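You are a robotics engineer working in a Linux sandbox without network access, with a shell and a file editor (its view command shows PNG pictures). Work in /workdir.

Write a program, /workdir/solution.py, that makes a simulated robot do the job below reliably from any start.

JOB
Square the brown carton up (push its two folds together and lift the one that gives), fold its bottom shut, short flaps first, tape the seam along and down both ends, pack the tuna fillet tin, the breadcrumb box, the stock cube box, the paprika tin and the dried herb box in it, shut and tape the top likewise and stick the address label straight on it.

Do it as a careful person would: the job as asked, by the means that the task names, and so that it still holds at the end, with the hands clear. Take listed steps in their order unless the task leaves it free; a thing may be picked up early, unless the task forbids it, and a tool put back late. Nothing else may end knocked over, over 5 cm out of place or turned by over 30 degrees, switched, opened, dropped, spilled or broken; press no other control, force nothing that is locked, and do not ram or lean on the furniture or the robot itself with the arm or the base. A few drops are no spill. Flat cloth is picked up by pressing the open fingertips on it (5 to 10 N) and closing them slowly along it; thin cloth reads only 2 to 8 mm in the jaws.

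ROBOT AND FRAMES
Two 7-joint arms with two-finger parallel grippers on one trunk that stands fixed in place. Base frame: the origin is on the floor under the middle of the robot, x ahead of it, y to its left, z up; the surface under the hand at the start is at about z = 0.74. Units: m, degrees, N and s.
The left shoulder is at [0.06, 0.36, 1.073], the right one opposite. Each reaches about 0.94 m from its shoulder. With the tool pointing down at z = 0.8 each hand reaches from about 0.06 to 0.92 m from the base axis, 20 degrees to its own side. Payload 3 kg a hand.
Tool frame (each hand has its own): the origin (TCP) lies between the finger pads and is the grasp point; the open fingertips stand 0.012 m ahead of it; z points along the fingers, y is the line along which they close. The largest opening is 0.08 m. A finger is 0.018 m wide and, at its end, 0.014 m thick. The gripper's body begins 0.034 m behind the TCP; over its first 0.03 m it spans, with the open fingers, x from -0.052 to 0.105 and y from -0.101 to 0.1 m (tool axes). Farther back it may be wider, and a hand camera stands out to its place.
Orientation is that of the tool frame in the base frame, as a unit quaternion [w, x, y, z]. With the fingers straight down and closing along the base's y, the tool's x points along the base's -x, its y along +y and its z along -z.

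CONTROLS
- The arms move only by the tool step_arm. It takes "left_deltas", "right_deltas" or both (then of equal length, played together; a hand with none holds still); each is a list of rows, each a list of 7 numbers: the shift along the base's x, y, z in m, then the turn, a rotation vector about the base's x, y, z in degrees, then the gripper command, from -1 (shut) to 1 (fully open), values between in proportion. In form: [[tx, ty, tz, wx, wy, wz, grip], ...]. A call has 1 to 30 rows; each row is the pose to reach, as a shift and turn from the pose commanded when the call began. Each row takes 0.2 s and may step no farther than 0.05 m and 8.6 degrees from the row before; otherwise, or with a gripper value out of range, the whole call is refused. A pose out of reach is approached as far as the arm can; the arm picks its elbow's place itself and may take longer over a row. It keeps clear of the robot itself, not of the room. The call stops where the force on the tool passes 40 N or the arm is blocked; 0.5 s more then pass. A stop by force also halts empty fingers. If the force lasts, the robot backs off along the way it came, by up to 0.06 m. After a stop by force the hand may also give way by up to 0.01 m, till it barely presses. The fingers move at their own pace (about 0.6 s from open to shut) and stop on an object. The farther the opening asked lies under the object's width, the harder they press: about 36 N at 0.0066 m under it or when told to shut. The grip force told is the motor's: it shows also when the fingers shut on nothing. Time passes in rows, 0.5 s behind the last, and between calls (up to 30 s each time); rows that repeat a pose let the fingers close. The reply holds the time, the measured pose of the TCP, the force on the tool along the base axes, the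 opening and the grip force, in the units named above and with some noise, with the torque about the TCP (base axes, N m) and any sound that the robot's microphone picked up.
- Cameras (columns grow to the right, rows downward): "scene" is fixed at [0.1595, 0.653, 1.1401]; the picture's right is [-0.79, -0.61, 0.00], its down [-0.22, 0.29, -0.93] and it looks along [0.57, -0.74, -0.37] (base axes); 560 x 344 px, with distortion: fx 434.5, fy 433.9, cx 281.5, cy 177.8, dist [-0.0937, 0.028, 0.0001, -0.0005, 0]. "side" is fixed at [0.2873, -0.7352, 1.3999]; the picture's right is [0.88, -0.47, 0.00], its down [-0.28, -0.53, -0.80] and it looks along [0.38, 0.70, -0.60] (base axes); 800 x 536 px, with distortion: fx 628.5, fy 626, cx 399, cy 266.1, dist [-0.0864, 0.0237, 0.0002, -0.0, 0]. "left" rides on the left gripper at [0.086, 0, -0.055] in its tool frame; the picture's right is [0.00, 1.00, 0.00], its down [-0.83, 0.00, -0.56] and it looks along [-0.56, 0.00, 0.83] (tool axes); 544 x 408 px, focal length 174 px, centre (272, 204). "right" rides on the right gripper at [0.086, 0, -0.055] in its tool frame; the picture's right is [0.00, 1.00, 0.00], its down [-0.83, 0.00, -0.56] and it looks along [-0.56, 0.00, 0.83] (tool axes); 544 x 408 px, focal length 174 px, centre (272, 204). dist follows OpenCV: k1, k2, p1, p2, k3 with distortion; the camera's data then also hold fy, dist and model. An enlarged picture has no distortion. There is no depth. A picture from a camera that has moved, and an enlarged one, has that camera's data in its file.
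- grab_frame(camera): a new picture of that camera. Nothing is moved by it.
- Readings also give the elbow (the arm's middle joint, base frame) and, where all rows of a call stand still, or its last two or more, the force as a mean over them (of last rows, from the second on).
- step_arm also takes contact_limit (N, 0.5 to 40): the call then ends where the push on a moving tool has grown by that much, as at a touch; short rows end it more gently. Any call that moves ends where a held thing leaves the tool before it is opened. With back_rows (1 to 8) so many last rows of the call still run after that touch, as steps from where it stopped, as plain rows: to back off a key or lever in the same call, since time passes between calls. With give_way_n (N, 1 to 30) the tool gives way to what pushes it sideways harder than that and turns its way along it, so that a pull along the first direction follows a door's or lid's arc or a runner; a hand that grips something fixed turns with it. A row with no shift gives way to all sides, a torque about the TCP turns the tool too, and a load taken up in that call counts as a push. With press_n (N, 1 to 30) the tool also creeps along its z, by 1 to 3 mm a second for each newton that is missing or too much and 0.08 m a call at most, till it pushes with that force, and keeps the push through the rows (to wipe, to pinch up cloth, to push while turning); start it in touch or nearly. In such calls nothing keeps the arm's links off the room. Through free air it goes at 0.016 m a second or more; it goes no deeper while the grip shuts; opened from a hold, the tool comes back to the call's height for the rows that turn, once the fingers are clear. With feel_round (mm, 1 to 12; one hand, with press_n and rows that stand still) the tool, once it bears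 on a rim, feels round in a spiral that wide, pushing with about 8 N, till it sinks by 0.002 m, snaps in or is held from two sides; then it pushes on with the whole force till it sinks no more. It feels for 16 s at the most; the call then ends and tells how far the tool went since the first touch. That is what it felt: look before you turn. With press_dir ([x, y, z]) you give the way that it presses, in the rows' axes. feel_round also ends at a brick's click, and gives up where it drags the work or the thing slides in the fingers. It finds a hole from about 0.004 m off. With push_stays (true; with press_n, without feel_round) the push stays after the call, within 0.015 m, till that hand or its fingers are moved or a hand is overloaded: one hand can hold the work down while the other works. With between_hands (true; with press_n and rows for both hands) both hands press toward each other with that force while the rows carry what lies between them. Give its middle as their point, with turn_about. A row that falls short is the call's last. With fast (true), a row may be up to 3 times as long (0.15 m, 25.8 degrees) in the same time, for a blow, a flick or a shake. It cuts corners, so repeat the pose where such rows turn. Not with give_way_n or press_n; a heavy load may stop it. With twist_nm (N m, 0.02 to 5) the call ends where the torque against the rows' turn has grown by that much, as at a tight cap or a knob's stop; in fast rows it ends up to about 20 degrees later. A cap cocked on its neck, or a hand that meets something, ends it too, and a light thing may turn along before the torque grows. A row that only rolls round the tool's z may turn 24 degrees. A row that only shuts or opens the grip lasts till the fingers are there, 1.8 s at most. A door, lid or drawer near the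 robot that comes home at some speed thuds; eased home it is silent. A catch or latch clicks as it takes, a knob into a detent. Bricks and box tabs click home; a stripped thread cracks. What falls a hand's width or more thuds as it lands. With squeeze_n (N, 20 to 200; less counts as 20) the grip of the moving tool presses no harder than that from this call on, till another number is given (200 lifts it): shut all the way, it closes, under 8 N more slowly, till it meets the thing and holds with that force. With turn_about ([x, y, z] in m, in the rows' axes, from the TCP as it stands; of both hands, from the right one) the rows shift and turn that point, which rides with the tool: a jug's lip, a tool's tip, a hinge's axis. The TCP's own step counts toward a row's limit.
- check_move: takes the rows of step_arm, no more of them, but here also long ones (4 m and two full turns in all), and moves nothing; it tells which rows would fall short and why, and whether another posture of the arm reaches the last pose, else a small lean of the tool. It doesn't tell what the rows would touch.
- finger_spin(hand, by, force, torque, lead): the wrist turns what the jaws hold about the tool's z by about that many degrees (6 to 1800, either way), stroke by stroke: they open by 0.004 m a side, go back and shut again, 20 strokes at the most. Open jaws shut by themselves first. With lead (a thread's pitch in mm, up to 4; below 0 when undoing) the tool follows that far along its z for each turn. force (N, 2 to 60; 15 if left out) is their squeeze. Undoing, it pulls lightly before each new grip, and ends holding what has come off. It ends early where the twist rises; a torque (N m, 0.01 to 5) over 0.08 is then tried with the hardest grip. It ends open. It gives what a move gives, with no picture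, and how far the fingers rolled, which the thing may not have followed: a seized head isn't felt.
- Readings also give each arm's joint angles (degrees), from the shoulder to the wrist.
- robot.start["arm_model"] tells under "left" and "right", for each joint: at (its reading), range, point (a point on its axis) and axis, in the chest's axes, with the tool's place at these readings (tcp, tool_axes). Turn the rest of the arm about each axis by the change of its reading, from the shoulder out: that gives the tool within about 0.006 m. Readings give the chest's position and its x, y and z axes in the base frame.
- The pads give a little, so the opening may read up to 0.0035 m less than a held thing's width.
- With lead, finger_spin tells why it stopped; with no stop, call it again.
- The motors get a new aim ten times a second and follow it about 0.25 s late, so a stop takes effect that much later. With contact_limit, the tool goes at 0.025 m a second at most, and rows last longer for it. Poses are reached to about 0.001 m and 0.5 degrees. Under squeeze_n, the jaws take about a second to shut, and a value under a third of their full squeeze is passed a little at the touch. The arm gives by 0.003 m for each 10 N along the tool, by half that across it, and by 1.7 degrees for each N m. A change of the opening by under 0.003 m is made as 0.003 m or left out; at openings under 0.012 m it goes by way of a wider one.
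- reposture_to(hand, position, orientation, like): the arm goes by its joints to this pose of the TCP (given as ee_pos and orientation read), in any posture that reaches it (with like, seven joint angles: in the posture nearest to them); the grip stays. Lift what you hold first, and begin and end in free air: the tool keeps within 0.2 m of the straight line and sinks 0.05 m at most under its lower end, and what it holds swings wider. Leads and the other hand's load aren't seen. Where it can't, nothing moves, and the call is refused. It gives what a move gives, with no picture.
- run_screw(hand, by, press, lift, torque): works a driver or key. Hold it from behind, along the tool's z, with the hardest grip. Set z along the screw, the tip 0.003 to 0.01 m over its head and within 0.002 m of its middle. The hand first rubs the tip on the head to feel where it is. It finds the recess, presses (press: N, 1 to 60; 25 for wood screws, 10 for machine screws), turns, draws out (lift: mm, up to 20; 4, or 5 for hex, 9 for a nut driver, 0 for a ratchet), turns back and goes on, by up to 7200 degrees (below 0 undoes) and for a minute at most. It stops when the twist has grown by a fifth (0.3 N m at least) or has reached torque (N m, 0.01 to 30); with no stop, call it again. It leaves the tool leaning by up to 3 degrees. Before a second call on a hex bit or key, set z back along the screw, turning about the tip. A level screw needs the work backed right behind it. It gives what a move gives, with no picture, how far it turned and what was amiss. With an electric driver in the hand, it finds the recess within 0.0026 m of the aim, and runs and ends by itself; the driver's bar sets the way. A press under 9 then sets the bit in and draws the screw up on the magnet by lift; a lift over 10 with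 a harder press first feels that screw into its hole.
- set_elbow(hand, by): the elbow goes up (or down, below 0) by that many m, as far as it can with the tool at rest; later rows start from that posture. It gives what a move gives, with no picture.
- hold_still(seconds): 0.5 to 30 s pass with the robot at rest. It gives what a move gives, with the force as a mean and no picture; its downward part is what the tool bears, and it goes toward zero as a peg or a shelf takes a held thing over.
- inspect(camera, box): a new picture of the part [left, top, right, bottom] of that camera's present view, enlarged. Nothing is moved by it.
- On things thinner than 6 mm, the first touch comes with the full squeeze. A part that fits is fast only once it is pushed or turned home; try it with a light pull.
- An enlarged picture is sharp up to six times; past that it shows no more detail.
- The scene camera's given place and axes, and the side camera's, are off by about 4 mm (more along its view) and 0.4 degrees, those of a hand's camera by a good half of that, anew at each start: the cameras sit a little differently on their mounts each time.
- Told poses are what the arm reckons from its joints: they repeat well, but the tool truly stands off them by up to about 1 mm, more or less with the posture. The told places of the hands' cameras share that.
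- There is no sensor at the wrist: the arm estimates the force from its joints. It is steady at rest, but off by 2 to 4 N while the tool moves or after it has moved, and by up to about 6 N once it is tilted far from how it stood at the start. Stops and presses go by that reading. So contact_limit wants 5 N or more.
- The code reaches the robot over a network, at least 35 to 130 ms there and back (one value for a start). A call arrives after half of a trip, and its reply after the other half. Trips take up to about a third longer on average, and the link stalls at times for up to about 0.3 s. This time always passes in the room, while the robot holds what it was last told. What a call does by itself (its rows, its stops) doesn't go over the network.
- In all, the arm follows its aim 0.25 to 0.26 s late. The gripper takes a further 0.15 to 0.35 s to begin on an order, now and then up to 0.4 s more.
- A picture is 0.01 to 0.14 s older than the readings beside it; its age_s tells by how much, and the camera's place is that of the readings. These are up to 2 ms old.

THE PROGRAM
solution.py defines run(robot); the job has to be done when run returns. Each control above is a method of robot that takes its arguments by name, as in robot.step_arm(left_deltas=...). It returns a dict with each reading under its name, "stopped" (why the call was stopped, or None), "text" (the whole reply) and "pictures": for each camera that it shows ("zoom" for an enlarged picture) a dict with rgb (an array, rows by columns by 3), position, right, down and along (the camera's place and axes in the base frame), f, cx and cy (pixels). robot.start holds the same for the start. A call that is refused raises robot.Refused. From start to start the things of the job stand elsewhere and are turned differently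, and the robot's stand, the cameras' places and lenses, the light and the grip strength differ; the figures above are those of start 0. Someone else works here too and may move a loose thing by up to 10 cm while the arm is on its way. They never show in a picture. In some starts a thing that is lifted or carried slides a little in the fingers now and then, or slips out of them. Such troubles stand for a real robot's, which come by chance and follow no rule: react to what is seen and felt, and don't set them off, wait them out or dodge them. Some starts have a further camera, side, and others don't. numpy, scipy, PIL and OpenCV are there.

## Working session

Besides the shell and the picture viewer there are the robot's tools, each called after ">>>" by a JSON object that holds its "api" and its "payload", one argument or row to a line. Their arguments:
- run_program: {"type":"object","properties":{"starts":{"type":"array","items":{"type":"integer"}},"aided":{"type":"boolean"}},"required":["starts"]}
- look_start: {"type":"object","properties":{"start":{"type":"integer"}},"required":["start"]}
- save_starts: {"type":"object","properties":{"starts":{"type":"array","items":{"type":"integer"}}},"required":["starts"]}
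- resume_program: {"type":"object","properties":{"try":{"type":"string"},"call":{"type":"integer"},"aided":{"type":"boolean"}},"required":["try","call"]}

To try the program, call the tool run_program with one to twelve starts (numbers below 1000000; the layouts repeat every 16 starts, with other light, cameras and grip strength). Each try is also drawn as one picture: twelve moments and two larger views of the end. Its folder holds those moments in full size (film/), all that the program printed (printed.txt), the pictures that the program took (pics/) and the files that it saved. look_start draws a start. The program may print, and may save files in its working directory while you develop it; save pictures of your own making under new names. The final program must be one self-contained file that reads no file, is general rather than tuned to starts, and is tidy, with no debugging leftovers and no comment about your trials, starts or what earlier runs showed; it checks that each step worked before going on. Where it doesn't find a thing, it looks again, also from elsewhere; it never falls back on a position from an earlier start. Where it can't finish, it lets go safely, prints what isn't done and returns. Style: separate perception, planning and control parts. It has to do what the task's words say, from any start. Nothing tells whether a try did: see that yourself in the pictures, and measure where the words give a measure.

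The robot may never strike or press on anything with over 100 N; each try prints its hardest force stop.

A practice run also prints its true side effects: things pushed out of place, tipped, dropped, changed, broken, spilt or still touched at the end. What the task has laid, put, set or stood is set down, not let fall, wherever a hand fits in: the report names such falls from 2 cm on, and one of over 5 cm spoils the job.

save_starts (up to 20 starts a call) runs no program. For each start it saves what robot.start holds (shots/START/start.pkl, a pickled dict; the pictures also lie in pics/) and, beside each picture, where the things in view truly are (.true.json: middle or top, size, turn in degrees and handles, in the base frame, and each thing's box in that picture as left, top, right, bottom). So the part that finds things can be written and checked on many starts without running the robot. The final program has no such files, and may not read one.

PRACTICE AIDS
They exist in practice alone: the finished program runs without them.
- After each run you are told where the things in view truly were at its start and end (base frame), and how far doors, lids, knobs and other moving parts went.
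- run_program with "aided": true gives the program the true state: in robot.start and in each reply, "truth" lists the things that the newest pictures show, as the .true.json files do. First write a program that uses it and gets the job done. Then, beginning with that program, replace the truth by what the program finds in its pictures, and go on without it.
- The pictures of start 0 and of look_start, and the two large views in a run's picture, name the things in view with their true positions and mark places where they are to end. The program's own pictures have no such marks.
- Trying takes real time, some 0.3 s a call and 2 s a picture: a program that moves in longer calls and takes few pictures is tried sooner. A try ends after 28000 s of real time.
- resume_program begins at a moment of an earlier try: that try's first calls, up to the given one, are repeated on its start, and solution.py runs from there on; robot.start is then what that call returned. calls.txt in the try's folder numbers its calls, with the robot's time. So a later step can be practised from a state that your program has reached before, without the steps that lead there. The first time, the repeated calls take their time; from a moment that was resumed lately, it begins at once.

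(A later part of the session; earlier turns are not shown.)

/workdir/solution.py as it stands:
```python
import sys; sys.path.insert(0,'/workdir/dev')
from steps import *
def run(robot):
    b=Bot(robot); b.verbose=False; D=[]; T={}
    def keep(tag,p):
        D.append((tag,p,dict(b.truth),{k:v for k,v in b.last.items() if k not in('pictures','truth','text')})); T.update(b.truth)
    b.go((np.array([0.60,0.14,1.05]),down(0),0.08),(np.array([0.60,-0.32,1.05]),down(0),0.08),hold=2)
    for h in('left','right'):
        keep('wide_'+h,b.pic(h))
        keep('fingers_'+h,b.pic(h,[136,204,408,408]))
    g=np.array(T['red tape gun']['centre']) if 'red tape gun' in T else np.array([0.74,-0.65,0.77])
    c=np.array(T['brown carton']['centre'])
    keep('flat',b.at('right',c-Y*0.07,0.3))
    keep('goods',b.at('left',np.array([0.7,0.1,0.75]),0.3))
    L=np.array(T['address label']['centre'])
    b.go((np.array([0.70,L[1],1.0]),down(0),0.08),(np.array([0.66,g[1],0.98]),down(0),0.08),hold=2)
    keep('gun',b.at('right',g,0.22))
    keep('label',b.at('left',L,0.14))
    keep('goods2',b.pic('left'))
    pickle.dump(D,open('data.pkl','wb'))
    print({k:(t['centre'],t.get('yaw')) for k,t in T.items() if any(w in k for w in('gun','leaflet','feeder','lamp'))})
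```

```bash
cd /workdir; cat dev/steps.py; cat dev/lib.py
```

```text
from lib import *
MAT=0.742
def slide(b,c,u,goal,h='right'):
    """goal = where the front wall's centre is to be, carton along -y"""
    yaw=np.degrees(np.arctan2(u[1],u[0]))+90
    m=c+u*0.075
    b.mv(h,(m+Z*0.06,down(yaw),0.08),(m+Z*0.027,))
    b.mv(h,(None,),press_n=6,hold=8)
    b.mv(h,(np.array([goal[0],goal[1]-0.075,b.pos(h)[2]]),down(0.06*-yaw)),press_n=6,v=0.01,w=2)
    b.mv(h,(b.pos(h)+Z*0.1,))
def edge_tool(u,side,tilt,cam=1):
    z=-Z*np.cos(np.radians(tilt))-side*u*np.sin(np.radians(tilt))
    return frame(z,x=side*u*cam)
def edge_tcp(edge,R,cam=1): return edge-R@np.array([-0.009*cam,0,0.012])
def square(b,c,u,w,top=152,log=lambda t:None):
    RL=edge_tool(u,-1,7); RR=edge_tool(u,1,20,-1)
    pl=edge_tcp(c-u*0.11+Z*0.004,RL); pr=edge_tcp(c+u*0.26+Z*0.0075,RR,-1)
    b.go([(pl-u*0.012+Z*0.12,RL,0.04),(pl-u*0.012+Z*0.01,)],[(pr+u*0.015+Z*0.12,RR,0.04),(pr+u*0.015+Z*0.01,)])
    k=0.016
    b.go([(pl-u*0.012,),(pl,),(pl+u*k,)],[(pr+u*0.015,),(pr,),(pr-u*k,)],v=0.004,hold=2); log('pushed')
    d=lambda th: u*np.cos(np.radians(th))+Z*np.sin(np.radians(th))
    p0=pr-0.15*d(2)
    b.go([(pl+u*k,)],[(p0+0.15*d(th)-u*k,) for th in (4,6,8,10,13,16,20)],v=0.003); log(20)
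    def both(th,kl=0.004,kr=0.004,ax=0.0):
        sh=0.15*(np.cos(np.radians(20))-np.cos(np.radians(th)))
        t=np.interp(th,[50,84],[7,26]); R=edge_tool(u,-1,t)
        return (edge_tcp(c+u*(sh-0.11+kl)+Z*(0.0045+0.018*np.sin(np.radians(t))),R),R),(p0+(0.15-ax)*d(th)+u*(sh-kr),)
    W=[both(t) for t in range(24,67,6)]+[both(t,0.002,0.002,0.002) for t in(72,78)]+[both(84,0.002,0.002,0.005)]
    b.go([x[0] for x in W],[x[1] for x in W],v=0.01,hold=1); log(84)
    pl=b.cmd['left'][0]
    b.mv('left',(pl-u*0.012+Z*0.003,),(pl-u*0.05+Z*0.1,),(pl-u*0.3+Z*0.28,down(0))); log('left away')
    H=both(84,kr=0,ax=0)[1][0]-0.15*d(84)
    def over(A,ax):
        b.mv('right',*[(H+(0.15-np.interp(t,[100,125],ax))*d(t),) for t in A],v=0.015,hold=1); log(A[-1])
    over(list(range(90,top-3,6))+[top],[0.005,0.007])
    over(list(range(top-6,77,-6)),[-0.003,0.005])
    b.mv('right',(b.pos('right')+u*0.03+Z*0.05,)); log('released')
def hinges(b,cam='scene',P=(0.66,-0.2,0.85),half=0.3,tag=''):
    b.at(cam,np.array(P),half); T=b.truth; C=T.get('brown carton',{})
    o={''.join(w[0].upper()+(w[1] if w in('back','bottom') else '') for w in k.split()[2:4]):t['now'] for k,t in T.items() if k.startswith('brown carton') and 'now' in t}
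    print(b.n,tag,'FL',b.F('left'),'FR',b.F('right'),'C',C.get('centre'),C.get('yaw'),C.get('tilt'),' '.join(f'{k}={v:g}' for k,v in sorted(o.items()) if abs(v)>0.5),(b.last['stopped'] or '')[:90])
    return T
def stand(b,c,u,w,goal,log=lambda t:None):
    """c front wall centre on mat"""
    hinge=c+u*0.012-w*0.0455+Z*0.153
    def tool(p): return frame(w*np.sin(np.radians(p))-Z*np.cos(np.radians(p)),x=u)
    R=tool(60); P=hinge-R[:,2]*0.063; n=w*0.5+Z*0.866
    b.mv('right',(P+Z*0.15,down(0),0.08),(P+Z*0.14,down(80)),(P-R[:,2]*0.08+Z*0.06,R,0.08),(P-R[:,2]*0.05-n*0.015,),(P-n*0.015,))
    b.mv('right',(P-n*0.01,None,0.03),(P,None,0.0),v=0.003,hold=3); log('pinched')
    # turn about the far lower edge, which slides toward the robot
    far=c+u*0.012+w*0.1205
    W=[]
    for a in range(10,91,10):
        Q=rot(-u,a); p=np.interp(a,[0,30,90],[60,60,0])
        H=far-w*0.2*a/90+Z*0.012*min(1,a/20)+Q@(hinge-far); R=tool(p)
        W.append((H-R[:,2]*0.063,R))
    b.mv('right',*W[:4]); log(40)
    b.mv('right',*W[4:],hold=1); log(90)
    R=down(6); P=np.array([goal[0],goal[1]-0.076,MAT+0.241-0.010])
    b.mv('right',(P+Z*0.025,R),hold=1); log('turned')
    b.mv('right',(P,),v=0.005,hold=1); log('down')
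    b.mv('right',(None,None,0.04),hold=3); b.mv('right',(P+Z*0.06,)); log('let go')
def gather(b,P=(0.67,-0.17,0.87)):
    T={}
    for cam in('scene','side'):
        b.at(cam,np.array(P),0.3); T.update(b.truth)
    return T
def upright(b):
    """centre (xy of the tube's axis, z of the walls' middle), long axis a (toward +x), skew direction of short walls s (toward +y)"""
    T=gather(b); C=T['brown carton']; f=np.array(C['centre'])
    k=np.array(T['brown carton back wall']['centre']); m=(f+k)/2
    y=np.radians(C['yaw']); a=np.array([np.cos(y),np.sin(y),0]); a=a*np.sign(a[0])
    s=unit((f-k)*[1,1,0]); s=s*np.sign(s[1])
    print('   upright',m,np.degrees(np.arctan2(a[1],a[0])).round(1),np.degrees(np.arccos(a@s)).round(1),{n[13:]:t['now'] for n,t in T.items() if 'flap' in n and abs(t['now'])>3})
    return m,a,s
def short_flap(b,h,H,n,a,side,top=130,log=lambda t:None,e=0.02,start=0):
    """H hinge middle (inner face), n inward, a long axis, side = unit vector toward which the camera points"""
    m=unit(n+a*np.sign(a@n)); R=frame(-Z,x=side-m*np.dot(side,m)); s=np.cross(Z,n); off=-s*np.sign(s@side)*e
    def tip(beta,pre=1):
        t=np.radians(beta); r=0.075 if beta<=90 else 0.061
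        p=(n*np.sin(t)+Z*np.cos(t))*r+(-n*np.cos(t)+Z*np.sin(t))*0.0035
        return (H+off+p+Z*(0.012-pre*np.interp(beta,[15,35],[0.0025,0]))+n*(0 if beta<=90 else 0.014),)
    s0=tip(start)[0]
    b.mv(h,(s0+Z*0.04,R,0.0),(s0+Z*0.008,),hold=2)
    b.mv(h,(s0,),*[tip(t) for t in (5,10,15,22,30,40,50,60,70,80,90,100,110,120,130,135) if start<t<=top],v=0.006,hold=1); log(top)
    b.mv(h,*[tip(t) for t in (120,110,100,90,80,70,60,50) if t<top],v=0.012)
    p=b.cmd[h][0]; b.mv(h,(p+Z*0.09,)); log('up')
def long_flaps(b,m,a,hz,start=0,log=lambda t:None):
    s=np.cross(Z,a); W={}
    for h,sg in(('left',1),('right',-1)):
        o=s*sg; R=frame(-Z*np.cos(np.radians(32))-o*np.sin(np.radians(32)),x=o); H=np.array([m[0],m[1],hz])+o*0.075
        def at(beta,r,gap=0.0):
            t=np.radians(beta); p=(-o*np.sin(t)+Z*np.cos(t))*r+(o*np.cos(t)+Z*np.sin(t))*(0.0035+gap+max(0,0.018*np.sin(t-np.radians(58))))
            return (H+p-R@np.array([-0.009,0,0.012]),R,0.05)
        p=at(start,0.06,0.015)
        W[h]=[[(p[0]+Z*0.08+o*0.03,R,0.05),p],[at(t,np.interp(t,[30,90],[0.06,0.048])) for t in range(start,91,10)],[at(t,0.05) for t in(70,50,35,20)],[(at(20,0.06)[0]+o*0.12+Z*0.08,)]]
    for i,v in enumerate((0.04,0.008,0.015,0.04)):
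        b.go(W['left'][i],W['right'][i],v=v,hold=2 if i==1 else 0); log(i)
def splay(b,m,a,hz,tops=(70,),log=lambda t:None,tilt=20):
    s=np.cross(Z,a); tl=np.radians(tilt)
    def at(sg,beta,r=0.058,gap=0.0):
        o=s*sg; R=frame(-Z*np.cos(tl)-o*np.sin(tl),x=o); H=np.array([m[0],m[1],hz])+o*0.075
        t=np.radians(beta); n=-o*np.cos(t)+Z*np.sin(t)
        e=0.009 if beta<90-tilt else -0.009
        return (H+(o*np.sin(t)+Z*np.cos(t))*r+n*gap-R@np.array([e,0,0.012]),R,0.05)
    def go(f,**k): b.go(f(1),f(-1),**k)
    go(lambda g:[(at(g,0,gap=0.012)[0]+Z*0.07,)+at(g,0)[1:],at(g,0,gap=0.012)])
    cur=0
    for top in tops:
        go(lambda g:[at(g,t,0.058 if t<90-tilt else 0.05) for t in list(range(cur,top,10))+[top]],v=0.008,hold=1); log(top)
        cur=max(0,int(0.73*top-45))
        go(lambda g:[at(g,t,0.055) for t in range(top-10,cur-1,-10)],v=0.015,hold=1); log('rest')
        if b.last['stopped']: break
    go(lambda g:[(b.cmd['left' if g>0 else 'right'][0]+Z*0.08+s*g*0.02,)])

def long_flap(b,h,m,a,hz,start,tilt=45,log=lambda t:None):
    o=np.cross(Z,a)*(1 if h=='left' else -1); tl=np.radians(tilt)
    R=frame(-Z*np.cos(tl)-o*np.sin(tl),x=o); H=np.array([m[0],m[1],hz])+o*0.075
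    def at(beta,r,gap=0.0):
        t=np.radians(beta); p=(-o*np.sin(t)+Z*np.cos(t))*r+(o*np.cos(t)+Z*np.sin(t))*(0.0035+gap+max(0,0.018*np.sin(t-np.radians(90-tilt))))
        return (H+p-R@np.array([-0.009,0,0.012]),R,0.06)
    p=at(start-(18 if start>-60 else 24),0.06)
    b.mv(h,(p[0]+Z*0.12+o*0.06,R,0.06),(p[0]+o*0.05,),p)
    b.mv(h,*[at(t,0.06) for t in range(int(start)-10,30,10)],at(30,0.06),v=0.012,hold=1); log(30)
    b.mv(h,*[at(t,0.06) for t in range(40,81,10)],at(90,0.06),v=0.008,hold=1); log(90)
    return at
def close_long(b,m,a,hz,start,log=lambda t:None):
    s=np.cross(Z,a); P=np.array([m[0],m[1],hz+0.012])-s*0.04; R=frame(-Z,x=-s)
    b.mv('right',(P+Z*0.1,R,0.08),(P+Z*0.04,)); b.mv('right',(P-Z*0.001,),v=0.008,hold=1); log('held')
    atl=long_flap(b,'left',m,a,hz,start,45,log)
    b.mv('right',(P+Z*0.12,),(P+Z*0.12-s*0.15,)); log('out')
    atr=long_flap(b,'right',m,a,hz,start,45,log)
    b.go([atl(t,0.06) for t in(75,60,45,30)],[atr(t,0.06) for t in(75,60,45,30)],v=0.015)
    b.go((b.cmd['left'][0]+s*0.08+Z*0.08,),(b.cmd['right'][0]-s*0.08+Z*0.08,)); log('free')
def gunpose(roller,phi,a=X):
    t=np.radians(phi); gx=-a*np.cos(t)+Z*np.sin(t); gz=-np.cross(Z,a); gy=np.cross(gz,gx); G=np.column_stack([gx,gy,gz])
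    return roller+G@np.array([-0.1805,0.036,-0.002]), G@DOWN
def tapes(b,tag='',cam='scene',P=(0.66,-0.19,0.9),half=0.2):
    b.at(cam,np.array(P),half); T=b.truth; C=T.get('brown carton',{}); G=T.get('red tape gun',{})
    o={''.join(w[0].upper()+(w[1] if w in('back','bottom') else '') for w in k.split()[2:4]):t['now'] for k,t in T.items() if k.startswith('brown carton') and 'now' in t}
    print(b.n,tag,'FL',b.F('left'),'FR',b.F('right'),'TR',b.T('right'),'pR',b.pos('right'),'C',C.get('centre'),C.get('yaw'),C.get('tilt'),'G',G.get('centre'),G.get('tilt'),' '.join(f'{k}={v:g}' for k,v in sorted(o.items()) if abs(v)>0.5),(b.last['stopped'] or '')[:90],[l for l in b.last['text'].split('\n') if 'sound' in l.lower() or 'hear' in l.lower()])
    for k,t in T.items():
        if ('tape' in k and 'gun' not in k) or 'strip' in k: print('     ',t)
def close_hold(b,m,a,hz,start,xl,xr,log=lambda t:None):
    s=np.cross(Z,a); P=np.array([m[0],m[1],hz+0.012])-s*0.04; R=frame(-Z,x=-s)
    b.mv('right',(P+Z*0.1,R,0.08),(P+Z*0.04,)); b.mv('right',(P-Z*0.001,),v=0.008,hold=1); log('held')
    atl=long_flap(b,'left',m,a,hz,start,45,log)
    b.mv('right',(P+Z*0.12,),(P+Z*0.12-s*0.15,)); log('out')
    atr=long_flap(b,'right',m+a*xr,a,hz,start,45,log)
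    b.mv('right',atr(96,0.06),v=0.004)
    b.mv('left',*[atl(t,0.06) for t in(75,60,45,30)],v=0.015)
    pt=np.radians(40); R=frame(a*np.sin(pt)-Z*np.cos(pt),y=s); P=np.array([m[0],m[1],hz+0.0035])+a*xl-R@np.array([0.009,0,0.012])
    b.mv('left',(b.cmd['left'][0]+s*0.05+Z*0.06+a*xl*1.3,),(P+Z*0.09+s*0.1+a*xl*0.3,R,0.04),(P+Z*0.07+s*0.01,)); log('over')
    b.mv('left',(P+Z*0.02,),(P-Z*0.008,),v=0.006,hold=1); log('both')
    b.mv('right',(b.cmd['right'][0]-s*0.08+Z*0.08,)); log('free')
def getgun(b):
    g=np.array([0.70,-0.551,0.766])
    b.mv('right',(g+Z*0.22+Y*0.1,down(0),0.05),(g+Z*0.15,),(g+Z*0.04,)); b.mv('right',(g,),v=0.01,hold=1)
    b.mv('right',(None,None,0.0),hold=5)
    b.mv('right',(g+Z*0.25,))
def clamp_pose(P,a,side,roll,tilt=65,half=0.0785):
    s=np.cross(Z,a); o=s*side; t=np.radians(tilt)
    R=rot(s,roll)@frame(-Z*np.cos(t)-o*np.sin(t),x=Z)
    return P+o*half-R@np.array([0.009,0,0.012]),R
def quarter(b,P,Q,a,r0,lift,log=lambda t:None,pre=0.004,op=0.06,a2=None):
    a2=a if a2 is None else a2
    def go(f,**k): b.go([x+(op,) for x in f(1)],[x+(op,) for x in f(-1)],**k)
    go(lambda g:[clamp_pose(P+Z*0.08,a,g,r0,half=0.12),clamp_pose(P,a,g,r0,half=0.095)]); log('near')
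    go(lambda g:[clamp_pose(P,a,g,r0,half=0.0785-pre)],v=0.005,hold=1); log('clamped')
    top=lambda f:np.r_[(P+f*(Q-P))[:2],lift]
    go(lambda g:[clamp_pose(top(i/6),unit(a+(a2-a)*i/6),g,r0+15*i,half=0.0785-pre) for i in range(7)],v=0.02,w=5); log('turned')
    go(lambda g:[clamp_pose(Q+Z*0.01,a2,g,r0+90,half=0.0785-pre)],v=0.02)
    go(lambda g:[clamp_pose(Q,a2,g,r0+90,half=0.0785-pre)],v=0.004,hold=1); log('down')
    go(lambda g:[clamp_pose(Q,a2,g,r0+90,half=0.09)],v=0.005)
    go(lambda g:[clamp_pose(Q+Z*0.08,a2,g,r0+90,half=0.125)]); log('free')
def close_slide(b,m,a,hz,start,log=lambda t:None):
    s=np.cross(Z,a); P=np.array([m[0],m[1],hz+0.012])-s*0.04; R=frame(-Z,x=-s)
    b.mv('right',(P+Z*0.1,R,0.08),(P+Z*0.04,)); b.mv('right',(P-Z*0.001,),v=0.008,hold=1); log('held')
    atl=long_flap(b,'left',m,a,hz,start,45,log)
    b.mv('right',(P+Z*0.12,),(P+Z*0.12-s*0.15,))
    atr=long_flap(b,'right',m+a*0.05,a,hz,start,45,log)
    b.mv('right',atr(96,0.06),v=0.004)
    top=np.array([m[0],m[1],hz+0.00175]); R0=atl(90,0.06)[1]
    def at(x,y,yaw,z):
        R=rot(Z,yaw)@R0; return (top+a*x+s*y+Z*z-R@np.array([0.009,0,0.012]),R,0.06)
    b.mv('left',at(-0.04,0.027,0,0.002),at(-0.06,0.02,20,0.002),at(-0.07,0.0,45,0.002),v=0.01,w=4); log('slid')
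    b.mv('left',at(-0.07,0,45,-0.006),v=0.004,hold=1); log('both')
    b.mv('right',(b.cmd['right'][0]-s*0.08+Z*0.08,)); log('free')
def stroke(b,c,a,log=lambda t:None):
    s=np.cross(Z,a); far=c+a*(0.1118+0.012); g=lambda p,phi=-95:gunpose(p,phi,a)
    b.mv('right',g(far-s*0.15+Z*0.05),g(far+a*0.008+Z*0.025),g(far+a*0.01-Z*0.04),hold=1)
    d=-0.006
    b.mv('right',g(far+a*d-Z*0.04),v=0.003,hold=2); log('far')
    b.mv('right',g(far+a*d-Z*0.005),v=0.005); log('up')
    e=c+a*0.1118
    b.mv('right',*[g(e+0.006*(a*np.cos(t)+Z*np.sin(t))) for t in np.radians([0,45,90])],g(e-a*0.02+Z*0.008),v=0.003); log('edge')
    b.mv('right',g(e-a*0.11+Z*0.008),v=0.008,hold=1); log('top2')
    R=frame(-Z-s,x=s); P=c+s*0.055+a*0.02-R@np.array([0.009,0,0.012])
    p=b.pos('left')
    b.mv('left',(p+Z*0.02,),(p+Z*0.05+s*0.12,),(P+Z*0.03+s*0.06,R,0.06),(P+Z*0.01,))
    b.mv('left',(P-Z*0.003,),v=0.004,hold=1); log('left on')
    n=c-a*0.1118; F=-140
    b.mv('right',g(n+a*0.02+Z*0.006,F),v=0.008,w=4); log('near')
    b.mv('right',g(n-a*0.004+Z*0.006,F),g(n-a*0.014+Z*0.0,F),g(n-a*0.014-Z*0.018,F),v=0.003); log('edge')
    b.mv('right',g(n-a*0.009-Z*0.02,F),v=0.003); log('in')
    b.mv('right',g(n-a*0.009-Z*0.05,F),v=0.005); log('down')
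    b.mv('right',g(n-a*0.009-Z*0.05,-128),w=3,hold=2); log('cut')
    b.mv('right',g(n-a*0.05-Z*0.05,-128),v=0.01); log('away')
    b.mv('right',g(n-a*0.05+Z*0.07-s*0.2,-128))
    b.mv('left',(b.pos('left')+Z*0.05+s*0.05,),(b.pos('left')+Z*0.15+s*0.2,))
def putgun(b):
    g=np.array([0.70,-0.551,0.766])
    b.mv('right',(g+Z*0.25,down(0)),(g+Z*0.02,))
    b.mv('right',(g,),v=0.004,hold=1)
    b.mv('right',(None,None,0.05),hold=3); b.mv('right',(g+Z*0.25,))

def handle_angle(b):
    p=b.pic('right'); im=p['rgb'].astype(float); red=(im[...,0]>1.8*im[...,1])&(im[...,0]>1.8*im[...,2])&(im[...,1]<1.35*im[...,2])&(im[...,0]>40)
    R=b.R('right'); P=b.pos('right'); pts=[]
    for v in range(20,230,10):
        u=np.nonzero(red[v])[0]
        if len(u)<20: continue
        d=ray(p,np.array([(np.percentile(u,2)+np.percentile(u,98))/2]),np.array([v]))[0]@R; c=(np.array(p['position'])-P)@R
        pts.append(c+d*(-0.016-c[2])/d[2])
    pts=np.array(pts); k=np.polyfit(pts[:,0],pts[:,1],1)
    return np.degrees(np.arctan(k[0])),k[1]
def roller(b):
    d,y=handle_angle(b); R=b.R('right')
    return b.pos('right')+R@(rot(Z,d)@np.array([-0.1805,-0.036,-0.002])),d
import numpy as np, json, pickle, time
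from scipy.spatial.transform import Rotation as Rot
np.set_printoptions(precision=4, suppress=True, linewidth=160)
def unit(v):
    v=np.asarray(v,float); return v/np.linalg.norm(v)
def rot(axis,deg):
    return Rot.from_rotvec(unit(axis)*np.radians(deg)).as_matrix()
X,Y,Z=np.eye(3)
DOWN=np.array([[-1,0,0],[0,1,0],[0,0,-1.]]).T
def frame(z,y=None,x=None):
    z=unit(z)
    if y is not None:
        y=unit(np.asarray(y,float)-z*np.dot(y,z)); x=np.cross(y,z)
    else:
        x=unit(np.asarray(x,float)-z*np.dot(x,z)); y=np.cross(z,x)
    return np.column_stack([x,y,z])
def down(yaw=0): return rot(Z,yaw)@DOWN
def quat2R(q): return Rot.from_quat([q[1],q[2],q[3],q[0]]).as_matrix()
def R2quat(R):
    q=Rot.from_matrix(R).as_quat(); return [float(q[3]),float(q[0]),float(q[1]),float(q[2])]
def rv(R): return np.degrees(Rot.from_matrix(R).as_rotvec())
def gcmd(w): return float(np.clip(w/0.04-1,-1,1))
class Bot:
    def __init__(s,robot):
        s.r=robot; s.last=robot.start; s.cmd={}; s.grip={}; s.n=0; s.verbose=True
        for h in('left','right'):
            s.sync(h)
            s.grip[h]=0.0 if s.last[h+'_grasp_force']>3 else s.last[h+'_opening']
    def pos(s,h): return np.array(s.last[h+'_ee_pos'])
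    def R(s,h): return quat2R(s.last[h+'_orientation'])
    def F(s,h): return np.array(s.last[h+'_wrist_force'])
    def T(s,h): return np.array(s.last[h+'_wrist_torque'])
    def sync(s,h): s.cmd[h]=(s.pos(h),s.R(h))
    def call(s,name,**k):
        s.n+=1
        r=getattr(s.r,name)(**k)
        if 'left_ee_pos' in r: s.last=r
        return r
    def show(s,tag='',hands=('left','right')):
        o=f'[{s.n}] t={s.last["t"]} {tag}'
        for h in hands:
            o+=f' |{h[0]} p{s.pos(h)} F{s.F(h)} T{s.T(h)} o{s.last[h+"_opening"]} g{s.last[h+"_grasp_force"]}'
            e=np.linalg.norm(s.pos(h)-s.cmd[h][0]); a=np.linalg.norm(rv(s.R(h)@s.cmd[h][1].T))
            if e>0.003 or a>1.5: o+=f' ERR {e*1000:.0f}mm {a:.1f}deg'
        if s.last.get('stopped'): o+=' STOP '+str(s.last['stopped'])
        for l in s.last['text'].split('\n'):
            if 'sound' in l.lower() or 'hear' in l.lower(): o+=' ## '+l
        print(o)
    def play(s,rows,tag='',**k):
        """rows: {hand:[(p,R,opening)...]}"""
        n=len(next(iter(rows.values()))); i=0
        while i<n:
            j=min(n,i+30)
            for h in rows:
                for m in range(i,j):
                    if np.linalg.norm(rv(rows[h][m][1]@s.cmd[h][1].T))>165: j=m; break
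            a={h+'_deltas':[[*map(float,p-s.cmd[h][0]),*map(float,rv(R@s.cmd[h][1].T)),gcmd(g)] for p,R,g in rows[h][i:j]] for h in rows}
            r=s.call('step_arm',**a,**k)
            for h in rows:
                s.cmd[h]=rows[h][j-1][:2]; s.grip[h]=rows[h][j-1][2]
            if s.verbose: s.show(tag,tuple(rows))
            short=any(np.linalg.norm(s.pos(h)-s.cmd[h][0])>0.02 for h in rows) and 'press_n' not in k
            if short and not r['stopped']: print('   SHORT',s.n,[l[:200] for l in r['text'].split('\n') if 'reach' in l],[s.last[h+'_joint angles'] for h in rows])
            if short: r['stopped']=r['stopped'] or 'short'
            if r['stopped'] or 'press_n' in k or 'give_way_n' in k:
                for h in rows: s.sync(h)
            if r['stopped']: return r
            i=j
        return r
    def go(s,left=None,right=None,v=0.04,w=7.5,tag='',hold=0,**k):
        """each: list of waypoints (p,R,g), None entries keep; both lists same length"""
        W={h:([x] if isinstance(x,tuple) else x) for h,x in(('left',left),('right',right)) if x is not None}
        cur={h:(*s.cmd[h],s.grip[h]) for h in W}; rows={h:[] for h in W}
        for i in range(max(len(x) for x in W.values())):
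            nxt={}
            for h in W:
                t=W[h][min(i,len(W[h])-1)]; t=tuple(t)+(None,)*(3-len(t))
                nxt[h]=tuple(cur[h][m] if t[m] is None else (np.asarray(t[m],float) if m<2 else t[m]) for m in range(3))
            n=max(max(int(np.ceil(np.linalg.norm(nxt[h][0]-cur[h][0])/v-1e-6)),int(np.ceil(np.linalg.norm(rv(nxt[h][1]@cur[h][1].T))/w-1e-6)),1) for h in W)
            for h in W:
                d=Rot.from_matrix(nxt[h][1]@cur[h][1].T).as_rotvec()
                for m in range(1,n+1):
                    f=m/n
                    rows[h].append((cur[h][0]+f*(nxt[h][0]-cur[h][0]),Rot.from_rotvec(d*f).as_matrix()@cur[h][1],nxt[h][2]))
            cur=nxt
        for h in W: rows[h]+=[rows[h][-1]]*hold
        return s.play(rows,tag,**k)
    def mv(s,h,*wp,**k): return s.go(**{h:list(wp)},**k)
    def pic(s,cam,box=None):
        if box is None: r=s.call('grab_frame',camera=cam); p=r['pictures'][cam]
        else: r=s.call('inspect',camera=cam,box=[int(b) for b in box]); p=r['pictures']['zoom']
        s.truth={t['name']:t for t in r.get('truth',[])}
        return p
    def at(s,cam,P,half):
        """zoom of a camera on a world point; half = half width in m"""
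        c=s.camera(cam); H,W=c['rgb'].shape[:2]
        u,v=project(c,P); d=np.dot(np.asarray(P)-c['position'],c['along']); w=min(max(half*c['f']/d,W/12),W/2); h=w*H/W
        u=np.clip(u,w,W-w); v=np.clip(v,h,H-h)
        return s.pic(cam,[u-w,v-h,u+w,v+h])
    def camera(s,cam):
        if cam in('scene','side'): return s.fixed[cam]
        c=dict(s.fixed[cam]); R=s.R(cam)
        c['position']=s.pos(cam)+R@np.array([0.086,0,-0.055]); c['right']=R@Y; c['down']=R@unit([-0.826,0,-0.563]); c['along']=R@unit([-0.563,0,0.826])
        return c
    @property
    def fixed(s):
        if not hasattr(s,'_f'):
            s._f=s.r.start.get('pictures') or {}
            if 'scene' not in s._f or 'left' not in s._f: s._f=pickle.load(open(f'/workdir/shots/{START[0]}/start.pkl','rb'))['pictures']
        return s._f
    def state(s,cam='side',P=None,half=0.3,tag=''):
        p=s.pic(cam) if P is None else s.at(cam,P,half)
        o=[]
        for n,t in s.truth.items():
            if n=='brown carton': o.append(f"C{t['centre']} yaw{t['yaw']} tilt{t['tilt']}")
            elif n.startswith('brown carton') and 'now' in t: o.append(''.join(w[0].upper()+(w[1] if w in('back','bottom') else '') for w in n.split()[2:])+f"={t['now']:g}")
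            elif 'gun' in n or 'tape' in n: o.append(f"{n}{t.get('centre')} yaw{t.get('yaw')} tilt{t.get('tilt')}")
        print('    STATE',tag,' '.join(sorted(o)))
        return p
START=[0]
def project(c,P):
    d=np.asarray(P,float)-np.array(c['position']); z=d@np.array(c['along'])
    x=d@np.array(c['right'])/z; y=d@np.array(c['down'])/z
    if c.get('dist') is not None:
        k=c['dist']; r2=x*x+y*y; f=1+k[0]*r2+k[1]*r2*r2; x,y=x*f,y*f
    return np.stack([c['cx']+c['f']*x,c['cy']+c.get('fy',c['f'])*y],-1)
def ray(c,u,v):
    x=(np.asarray(u,float)-c['cx'])/c['f']; y=(np.asarray(v,float)-c['cy'])/c.get('fy',c['f'])
    if c.get('dist') is not None:
        k=c['dist']; x0,y0=x,y
        for _ in range(8):
            r2=x*x+y*y; f=1+k[0]*r2+k[1]*r2*r2; x,y=x0/f,y0/f
    return x[...,None]*np.array(c['right'])+y[...,None]*np.array(c['down'])+np.array(c['along'])
def onz(c,u,v,z):
    d=ray(c,u,v); p=np.array(c['position']); return p+d*((z-p[2])/d[...,2])[...,None]
def look_pose(cam,target,up=Z):
    """tool pose with camera at cam looking at target; the picture's down is toward `up` (camera hangs upside down when tool points ahead)"""
    a=unit(np.array(target)-np.array(cam)); d=unit(np.array(up,float)-a*np.dot(up,a)); r=np.cross(d,a)
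    C=np.column_stack([r,d,a]); Ct=np.column_stack([Y,unit([-0.826,0,-0.563]),unit([-0.563,0,0.826])])
    R=C@Ct.T
    return np.array(cam)-R@np.array([0.086,0,-0.055]),R
def carton(b,cam='side'):
    b.state(cam)
    t=b.truth['brown carton']; c=np.array(t['centre']); c[2]=0.742; a=np.radians(t['yaw']); u=np.array([np.cos(a),np.sin(a),0]); w=np.cross(Z,u)
    return c,u,w
def walls(b,tag='',cam='scene',P=(0.66,-0.2,0.8),half=0.3):
    b.at(cam,np.array(P),half); T=b.truth
    W=[T[k]['now'] for k in ('brown carton right wall','brown carton left wall') if k in T]
    C=T.get('brown carton',{})
    fl={''.join(w[0].upper() for w in k.split()[2:4])+('' if 'back' not in k else 'a'):t['now'] for k,t in T.items() if 'flap' in k and abs(t['now'])>1}
    print(b.n,tag,'FL',b.F('left'),'FR',b.F('right'),'W',W[:1],'C',C.get('centre'),C.get('yaw'),C.get('tilt'),fl,b.last['stopped'] or '')
    return W[0] if W else None
```

```bash
cd /workdir; cat dev/t_plan.py dev/kin.py dev/layouts.py dev/data.py dev/src.py; cat runs/054*/solution.py; cat runs/055*/solution.py; cat runs/056*/solution.py
```

```text
from data import *
from layouts import things
from src import *
import time,sys
def scene(s):
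    D=survey(s); T=things(s)
    for t in D:
        for x in D[t][1].values(): T.setdefault(x['name'],x)
    goods={n:Box(np.array(T[n]['centre']),T[n]['yaw'],GOODS[n]) for n in GOODS}
    t=T['red tape gun']; gun=Gun(at_height(t['centre'],GUN_TOP)+rotation(Z,t['yaw'])@[0.04,0.009,0],t['yaw'])
    t=T['address label']; label=Box(np.array(t['centre']),t['yaw']+90,(*LABEL,0.001))
    mat=np.array([0.697,-0.18+{0:0,8:0,4:-.05,11:-.15,12:-.15,14:-.2}.get(s,-.1),MAT])
    fixed=gun_boxes(gun)+label_boxes(label)+[Box(np.array([0.65,mat[1]+0.63,0.768]),0,(0.15,0.22,0.056)),Box(np.array([0.97,mat[1],0.76]),0,(0.15,0.4,0.04)),Box(np.array([1.02,mat[1],0.8]),0,(0.15,0.4,0.12))]
    return goods,gun,label,mat,fixed
if __name__=='__main__':
  for s in map(int,sys.argv[1:]) if sys.argv[1:] else range(16):
    goods,gun,label,mat,fixed=scene(s); ob=fixed+list(goods.values()); t0=time.time()
    flat,slide=plan_squaring(mat,ob); p=Squaring(flat,slide)
    cl=lambda poses:round(1000*clearance(np.concatenate([hand_points(q) for q in poses]),ob))
    rc=lambda h,poses:round(1000*min(spare_reach(h,q) for q in poses))
    print(s,'flat',round(flat.x,3),round(flat.y-mat[1],3),slide,'clear L',cl([p.left(2,-0.012)]),cl([p.left(a,0) for a in p.ANGLES]),'R',cl([p.right(2,-0.012)]),'reach',rc('left',[p.left(a,0) for a in p.ANGLES]),round(time.time()-t0,1),end=' | ')
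    w=work_spot(mat); up=Carton(w[0],w[1],0,92.5); bt=Carton(w[0],w[1],0,87.5,on_flaps=True)
    q=[clamping(up.centre+X*0.04+Z*0.026,0,10,g) for g in(0,0.012)]+[clamping(up.centre+Z*0.105,0,-80,0.015)]
    print('clamp',[cl([x[h] for x in q]) for h in HANDS],'spread',[cl([spreading(up,h,a,0.05) for a in(90,130,165)]) for h in HANDS],'long',[cl([shifted(folding_long(up,h,-111),Y*SIDE[h]*0.03)]) for h in HANDS],
      'reach',rc('left',[shifted(spreading(bt,'left',0,0.058,0.012),Z*0.04)]),rc('left',[folding_long(bt,'left',90),on_lid(bt,0.02,0.055,0)]),rc('left',[clamping(np.array([w[0]+0.04,w[1],z]),0,r,0)['left'] for z,r in((0.815,10),(0.94,-50),(0.94,10),(0.94,40),(0.93,-80))]))
    left=dict(goods); print('    ',end='')
    for n in GOODS:
        b=left.pop(n); ob=fixed+list(left.values())+carton_boxes(up); t0=time.time()
        room,tr=plan_packing(n,b,up,ob); o=f'{n[:4]} {room*1000:.0f}'
        if tr: o+=tr.hand[0]
        if room<0.004:
            room,tr=plan_relay(n,b,up,ob,mat); o+=f' RELAY {room*1000:.0f}'
            if tr: o+=f'{tr.hand[0]} lean{np.degrees(np.arccos(-tr.grasp.frame[2,2])):.0f} to {tr.release.point[:2]}'
        print(o,f'({time.time()-t0:.1f}s)',end=' | ')
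    print()
import numpy as np, pickle
from lib import *
S0=pickle.load(open('/workdir/shots/0/start.pkl','rb'))
def rodr(a,t):
    K=np.array([[0,-a[2],a[1]],[a[2],0,-a[0]],[-a[1],a[0],0]]); return np.eye(3)+np.sin(t)*K+(1-np.cos(t))*K@K
class Arm:
    def __init__(s,h,start=S0):
        m=start['arm_model'][h]; s.h=h; s.at=np.array(m['at']); s.rng=np.array(m['range']); o=np.array(start['chest position']); C=np.array(start['chest axes']).T
        s.pt=[o+C@np.array(p) for p in m['point']]; s.ax=[unit(C@np.array(a)) for a in m['axis']]
        s.p0=o+C@np.array(m['tcp']); s.R0=C@np.array(m['tool_axes']).T
    def fk(s,q,full=False):
        R=np.eye(3); t=np.zeros(3); P=[];A=[]
        for i in range(7):
            P.append(R@s.pt[i]+t); A.append(R@s.ax[i])
            Q=rodr(s.ax[i],np.radians(q[i]-s.at[i])); t=R@(s.pt[i]-Q@s.pt[i])+t; R=R@Q
        p=R@s.p0+t; Rt=R@s.R0
        return (p,Rt,np.array(P),np.array(A)) if full else (p,Rt)
    def margin(s,q): return np.min(np.minimum(q-s.rng[:,0],s.rng[:,1]-q))
    def ik(s,p,R,q0,it=60,null=0.0):
        q=np.array(q0,float); mid=s.rng.mean(1); half=(s.rng[:,1]-s.rng[:,0])/2
        for k in range(it):
            pp,RR,P,A=s.fk(q,True)
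            e=np.r_[p-pp,0.3*Rot.from_matrix(R@RR.T).as_rotvec()]
            if np.linalg.norm(e)<2e-4 and (null==0 or k>it-10): break
            J=np.vstack([np.cross(A,pp-P).T,0.3*A.T]); n=np.linalg.norm(e)
            if n>0.1: e=e*0.1/n
            Ji=J.T@np.linalg.inv(J@J.T+1e-4*np.eye(6)); dq=Ji@e
            if null and k<it-12:
                g=-((q-mid)/half)**7; dq=dq+(np.eye(7)-Ji@J)@g*null
            q=np.clip(q+np.degrees(dq),s.rng[:,0],s.rng[:,1])
        pp,RR=s.fk(q); return q,np.linalg.norm(p-pp)+0.3*np.linalg.norm(Rot.from_matrix(R@RR.T).as_rotvec())
    def all(s,p,R,n=20,seed=0):
        rg=np.random.default_rng(seed); out=[]
        for i in range(n):
            q0=s.at if i==0 else s.rng[:,0]+(s.rng[:,1]-s.rng[:,0])*(0.1+0.8*rg.random(7))
            q,e=s.ik(p,R,q0,null=0.3)
            if e<1e-3 and not any(np.abs(q-o).max()<15 for o in out): out.append(q)
        return sorted(out,key=lambda q:-s.margin(q))
    def path(s,poses,q0=None,null=0.15):
        q=s.at if q0 is None else q0; out=[]
        for p,R in poses:
            q,e=s.ik(p,R,q,it=20,null=null); out.append((q,e))
        return out
def interp(wps,v=0.03,w=8):
    out=[wps[0]]
    for (p0,R0),(p1,R1) in zip(wps,wps[1:]):
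        d=Rot.from_matrix(R1@R0.T).as_rotvec(); n=max(1,int(np.ceil(max(np.linalg.norm(p1-p0)/v,np.degrees(np.linalg.norm(d))/w))))
        out+=[(p0+(p1-p0)*i/n,Rot.from_rotvec(d*i/n).as_matrix()@R0) for i in range(1,n+1)]
    return out
ARM={h:Arm(h) for h in('left','right')}
import json,glob,numpy as np
def things(s):
    T={}
    for f in sorted(glob.glob(f'/workdir/shots/{s}/pics/*.true.json')):
        for t in json.load(open(f))['things']:
            k=t['name']
            if k in T and np.linalg.norm(np.array(T[k].get('centre',[0,0,0]))-t.get('centre',[0,0,0]))>0.01: k+=str(t['centre'])
            T[k]=t
    return T
if __name__=='__main__':
    import cv2
    ims=[]
    for s in range(16):
        T=things(s); im=np.full((330,500,3),255,np.uint8); P=lambda p:(int(200-p[1]*360),int(310-(p[0]-0.4)*360*1.0))
        cv2.line(im,P((0.5,0.6)),P((0.5,-1)),(0,0,0))
        for k,t in T.items():
            if 'size' not in t or 'centre' not in t: continue
            c=np.array(t['centre'][:2]); y=np.radians(t.get('yaw',0)); u=np.array([np.cos(y),np.sin(y)]); v=np.array([-u[1],u[0]]); sz=t['size']
            if k=='brown carton': c=c+u*0.075; sz=[0.37,0.241]
            q=np.array([P(c+u*sz[0]/2*i+v*sz[1]/2*j) for i,j in((1,1),(1,-1),(-1,-1),(-1,1))])
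            cv2.polylines(im,[q],True,(0,0,255) if 'carton' in k else (120,60,0)); 
            if 'can' not in k: cv2.putText(im,k[:4],P(c),0,0.35,(0,0,0))
        cv2.putText(im,str(s),(5,20),0,0.7,(0,0,0)); cv2.line(im,P((0.4,0)),P((0.45,0)),(0,0,0)); ims.append(im)
        g=lambda n:(T[n]['centre'],T[n].get('yaw')) if n in T else None
        print(s,g('red tape gun'),g('carton leaflet'),g('brown carton'),g('brown carton back wall'),g('label feeder'))
    cv2.imwrite('/workdir/v/a.png',np.vstack([np.hstack(ims[i:i+4]) for i in range(0,16,4)]))
import pickle,glob,cv2,numpy as np
def survey(s):
    f=glob.glob(f'/workdir/runs/05[89]_start{s}/data.pkl')[0]
    return {t:(p,T,r) for t,p,T,r in pickle.load(open(f,'rb'))}
def sheet(ims,cols=4,w=480,out='/workdir/v/a.png'):
    ims=[cv2.resize(i if i.ndim==3 else np.dstack([i]*3),(w,int(w*ims[0].shape[0]/ims[0].shape[1])),interpolation=cv2.INTER_AREA) for i in ims]
    while len(ims)%cols: ims.append(ims[0]*0)
    cv2.imwrite(out,np.vstack([np.hstack(ims[i:i+cols]) for i in range(0,len(ims),cols)])[...,::-1])
import glob
for f in sorted(glob.glob('/workdir/src/*.py')): exec(compile(open(f).read(),f,'exec'))
np.set_printoptions(precision=3,suppress=True,linewidth=170)
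import sys; sys.path.insert(0,'/workdir/dev')
from steps import *
def run(robot):
    b=Bot(robot); b.verbose=False
    a=rot(Z,-1)@X; s=np.cross(Z,a); c=np.array([0.666,-0.191,0.8368]); g=lambda p,phi=-95:gunpose(p-a*0.004+Z*0.002,phi,a)
    n=c-a*0.1133; F=-140
    def log(t):
        hd=[l[7:] for l in b.last['text'].split('\n') if 'hear' in l.lower()]; F_,T_=b.F('right'),b.T('right')
        print(t,F_[[0,2]],T_[1],b.last['right_opening'],b.F('left'),hd,b.last['stopped'] or ''); return hd
    getgun(b); log('free')
    R=frame(-Z-s,x=s); P=c+s*0.055+a*0.02-R@np.array([0.009,0,0.012])
    b.mv('left',(P+Z*0.05+s*0.06,R,0.06),(P+Z*0.004,)); b.mv('left',(None,),press_n=14,press_dir=[0,0,-1],push_stays=True,hold=8); print(b.pos('left')-P)
    b.mv('right',g(n+a*0.05+Z*0.08-s*0.15,F),g(n+a*0.05+Z*0.03,F)); log('over')
    for x,z in ((50,12),(50,6),(25,6),(5,6),(5,15),(-18,15),(-28,2),(-28,-20)):
        b.mv('right',g(n+a*x/1000+Z*z/1000,F),v=0.005); log((x,z))
    for x in range(-19,0,2):
        b.mv('right',g(n+a*x/1000-Z*0.02,F),v=0.005)
        if log(x): break
    x-=-1
    for z in (-14,-30,-45):
        b.mv('right',g(n+a*x/1000+Z*z/1000,F),v=0.005); log((x,z))
    for phi in (-136,-132,-128,-124,-120):
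        b.mv('right',g(n+a*x/1000-Z*0.045,phi),w=3)
        if 'snap' in str(log(phi)): break
    b.mv('right',g(n-a*0.05-Z*0.045,-128),v=0.01); log('away')
    b.mv('right',g(n-a*0.05+Z*0.07-s*0.2,-128)); log('off')
    b.mv('left',(b.pos('left')+Z*0.05+s*0.05,),(b.pos('left')+Z*0.15+s*0.2,))
    putgun(b)
    b.at('side',np.array([0.56,-0.19,0.8]),0.1)
import sys; sys.path.insert(0,'/workdir/dev')
from steps import *
def run(robot):
    b=Bot(robot); b.verbose=True
    L=np.array([0.843,0.168,0.815]); d=rot(Z,-17)@X; sd=np.cross(Z,d); E=L-d*0.057
    def tool(th,d=d): return frame(d*np.cos(np.radians(th))-Z*np.sin(np.radians(th)),x=np.cross(Z,d))
    def log(t,P=L):
        b.at('right',P,0.12); print(t,b.truth.get('address label'))
    p,R=look_pose(np.array([0.72,-0.12,0.93]),L-d*0.04)
    b.mv('right',(np.array([0.6,-0.3,1.05]),down(90),0.08),(p,R))
    R=tool(32); tip=E+d*0.014; P=tip-R[:,2]*0.012
    b.mv('left',(P-d*0.12+Z*0.15,down(-100),0.025),(P-d*0.08+Z*0.06,R),(P-d*0.04,))
    b.mv('left',(P,),v=0.008,hold=1); log('open')
    b.mv('left',(None,None,0.0),hold=5); log('shut')
    b.mv('left',(P-d*0.02+Z*0.01,),v=0.005); log('pull')
    b.mv('left',(P-d*0.05+Z*0.04,),v=0.005); log('pull2')
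    b.mv('left',(P-d*0.10+Z*0.1,),v=0.01); log('pull3',L-d*0.08+Z*0.05)
    b.mv('left',(P-d*0.16+Z*0.16,),v=0.01,hold=3); log('pull4',L-d*0.16+Z*0.12)
import sys; sys.path.insert(0,'/workdir/dev')
from steps import *
def run(robot):
    b=Bot(robot); b.verbose=True
    c=np.array([0.665,-0.189,0.8368]); a=rot(Z,-0.5)@X; s=np.cross(Z,a); L=c+s*0.033
    def tool(th,d=a): return frame(d*np.cos(np.radians(th))-Z*np.sin(np.radians(th)),x=np.cross(Z,d))
    def log(t,P=L):
        b.at('side',P+Z*0.02,0.14); print(t,b.truth.get('address label'))
    b.mv('right',(np.array([0.65,-0.25,1.05]),down(90)),(np.array([0.6,-0.5,1.05]),down(45)))
    R=tool(45)
    b.mv('left',(L-a*0.03+Z*0.14,R)); log('over',L+Z*0.06)
    for x,z in ((-0.012,0.10),(-0.012,0.09),(-0.016,0.08),(-0.03,0.065),(-0.042,0.045),(-0.05,0.025)):
        b.mv('left',(L+a*x+Z*z,),v=0.005); log((x,z))
    b.mv('left',(None,None,0.012),hold=4); log('open')
    p=b.cmd['left'][0]
    b.mv('left',(p-a*0.012,),v=0.003); log('back')
    b.mv('left',(p-a*0.03,),v=0.003); log('back')
    b.mv('left',(p-a*0.06+Z*0.05,),v=0.01); log('away')
```

```bash
cd /workdir/dev; time python t_plan.py 2>&1 | cut -c1-260
```

```text
0 flat 0.642 -0.01 0.125 clear L 17 8 R 29 reach 92 0.4 | clamp [42, 39] spread [26, 91] long [1, 34] reach 87 112 76
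    tuna 11r (0.0s) | brea 0 RELAY 0 (1.2s) | stoc 9r (0.0s) | papr 12r (0.1s) | drie 6l (0.0s) | 
1 flat 0.642 0.0 0.125 clear L 18 13 R 30 reach 40 0.4 | clamp [57, 38] spread [38, 67] long [1, 26] reach 27 54 -1000
    tuna 11r (0.0s) | brea 0 RELAY 0 (1.0s) | stoc 9r (0.0s) | papr 12r (0.1s) | drie 0r RELAY 7l lean18 to [ 0.562 -0.065] (1.8s) | 
2 flat 0.642 0.0 0.125 clear L 16 17 R 47 reach 40 0.4 | clamp [21, 56] spread [41, 111] long [7, 63] reach 27 54 -1000
    tuna 11r (0.0s) | brea 0 RELAY 0 (1.0s) | stoc 0 RELAY 9l lean0 to [0.574 0.115] (0.3s) | papr 0 RELAY 12l lean0 to [0.562 0.115] (0.3s) | drie 11r (0.0s) | 
3 flat 0.642 0.0 0.125 clear L 25 27 R 43 reach 40 0.4 | clamp [55, 46] spread [66, 107] long [27, 59] reach 27 54 -1000
    tuna 9r (0.0s) | brea 0 RELAY 9l lean0 to [0.652 0.145] (0.3s) | stoc 9r (0.0s) | papr 11r (0.1s) | drie 0 RELAY 0 (1.7s) | 
4 flat 0.642 0.0 0.125 clear L 18 12 R 18 reach 70 0.4 | clamp [50, 30] spread [36, 65] long [1, 35] reach 58 85 55
    tuna 0 RELAY 0 (0.8s) | brea 0 RELAY 9l lean0 to [0.562 0.195] (0.2s) | stoc 9r (0.0s) | papr 12r (0.1s) | drie 7r (0.0s) | 
5 flat 0.612 0.0 0.125 clear L 14 6 R 9 reach 62 0.4 | clamp [50, 19] spread [28, 41] long [1, 11] reach 27 54 -1000
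    tuna 8r (0.0s) | brea 0 RELAY 0 (1.0s) | stoc 9r (0.0s) | papr 11r (0.1s) | drie 1r RELAY 7l lean18 to [ 0.574 -0.005] (1.9s) | 
6 flat 0.642 -0.01 0.125 clear L 16 15 R 13 reach 33 0.4 | clamp [26, 37] spread [57, 83] long [35, 24] reach 27 54 -1000
    tuna 11r (0.0s) | brea 0 RELAY 9l lean18 to [0.562 0.145] (0.2s) | stoc 9r (0.0s) | papr 0 RELAY 2l lean18 to [ 0.562 -0.065] (2.9s) | drie 10r (0.0s) | 
7 flat 0.642 0.0 0.125 clear L 21 22 R 54 reach 40 0.4 | clamp [51, 54] spread [54, 113] long [4, 40] reach 27 54 -1000
    tuna 11r (0.0s) | brea 12r (0.0s) | stoc 9r (0.0s) | papr 12r (0.1s) | drie 0 RELAY 2l lean18 to [ 0.562 -0.035] (1.8s) | 
8 flat 0.642 -0.02 0.125 clear L 18 12 R 43 reach 87 0.4 | clamp [43, 63] spread [25, 115] long [1, 48] reach 87 112 76
    tuna 11r (0.0s) | brea 10l (0.0s) | stoc 9r (0.0s) | papr 12r (0.0s) | drie 5l (0.0s) | 
9 flat 0.642 -0.01 0.125 clear L 17 9 R 30 reach 33 0.4 | clamp [49, 50] spread [26, 99] long [1, 29] reach 27 54 -1000
    tuna 11r (0.0s) | brea 0 RELAY 0 (0.9s) | stoc 8r (0.0s) | papr 11r (0.1s) | drie 10r (0.0s) | 
10 flat 0.642 0.0 0.125 clear L 17 12 R 41 reach 40 0.4 | clamp [52, 47] spread [34, 101] long [1, 29] reach 27 54 -1000
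    tuna 11r (0.0s) | brea 0 RELAY 9l lean0 to [0.562 0.145] (0.1s) | stoc 9r (0.0s) | papr 12r (0.1s) | drie 0 RELAY 7l lean18 to [ 0.562 -0.035] (1.9s) | 
11 flat 0.627 -0.01 0.125 clear L 14 7 R 38 reach 12 0.4 | clamp [32, 53] spread [15, 118] long [4, 70] reach 14 41 -1000
    tuna 11r (0.0s) | brea 0 RELAY 0 (0.9s) | stoc 9r (0.0s) | papr 12r (0.1s) | drie 0 RELAY 0 (1.8s) | 
12 flat 0.642 0.0 0.125 clear L 17 19 R 21 reach 8 0.5 | clamp [30, 44] spread [24, 103] long [14, 59] reach 14 41 -1000
    tuna 11r (0.0s) | brea 0 RELAY 11r lean18 to [0.574 0.065] (0.2s) | stoc 0 RELAY 5l lean18 to [0.574 0.065] (1.8s) | papr 11r (0.1s) | drie 0 RELAY 0 (1.8s) | 
13 flat 0.642 -0.01 0.125 clear L 17 12 R 46 reach 33 0.4 | clamp [46, 56] spread [32, 118] long [1, 46] reach 27 54 -1000
    tuna 11r (0.0s) | brea 12r (0.0s) | stoc 5r (0.0s) | papr 12r (0.1s) | drie 0 RELAY 11l lean0 to [ 0.562 -0.065] (0.2s) | 
14 flat 0.612 -0.01 0.1 clear L 14 7 R 28 reach 5 0.4 | clamp [13, 80] spread [15, 133] long [13, 71] reach 14 41 -1000
    tuna 11r (0.0s) | brea 12r (0.0s) | stoc 0 RELAY 0 (1.9s) | papr 8r (0.1s) | drie 0 RELAY 0 (1.8s) | 
15 flat 0.612 -0.02 0.125 clear L 18 13 R 12 reach 49 0.4 | clamp [37, 24] spread [28, 69] long [1, 20] reach 27 54 -1000
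    tuna 11r (0.0s) | brea 0 RELAY 0 (0.9s) | stoc 9r (0.0s) | papr 11r (0.1s) | drie 0 RELAY 7l lean18 to [ 0.562 -0.035] (1.8s) | 
real	0m42.319s
user	0m42.306s
sys	0m0.107s
```

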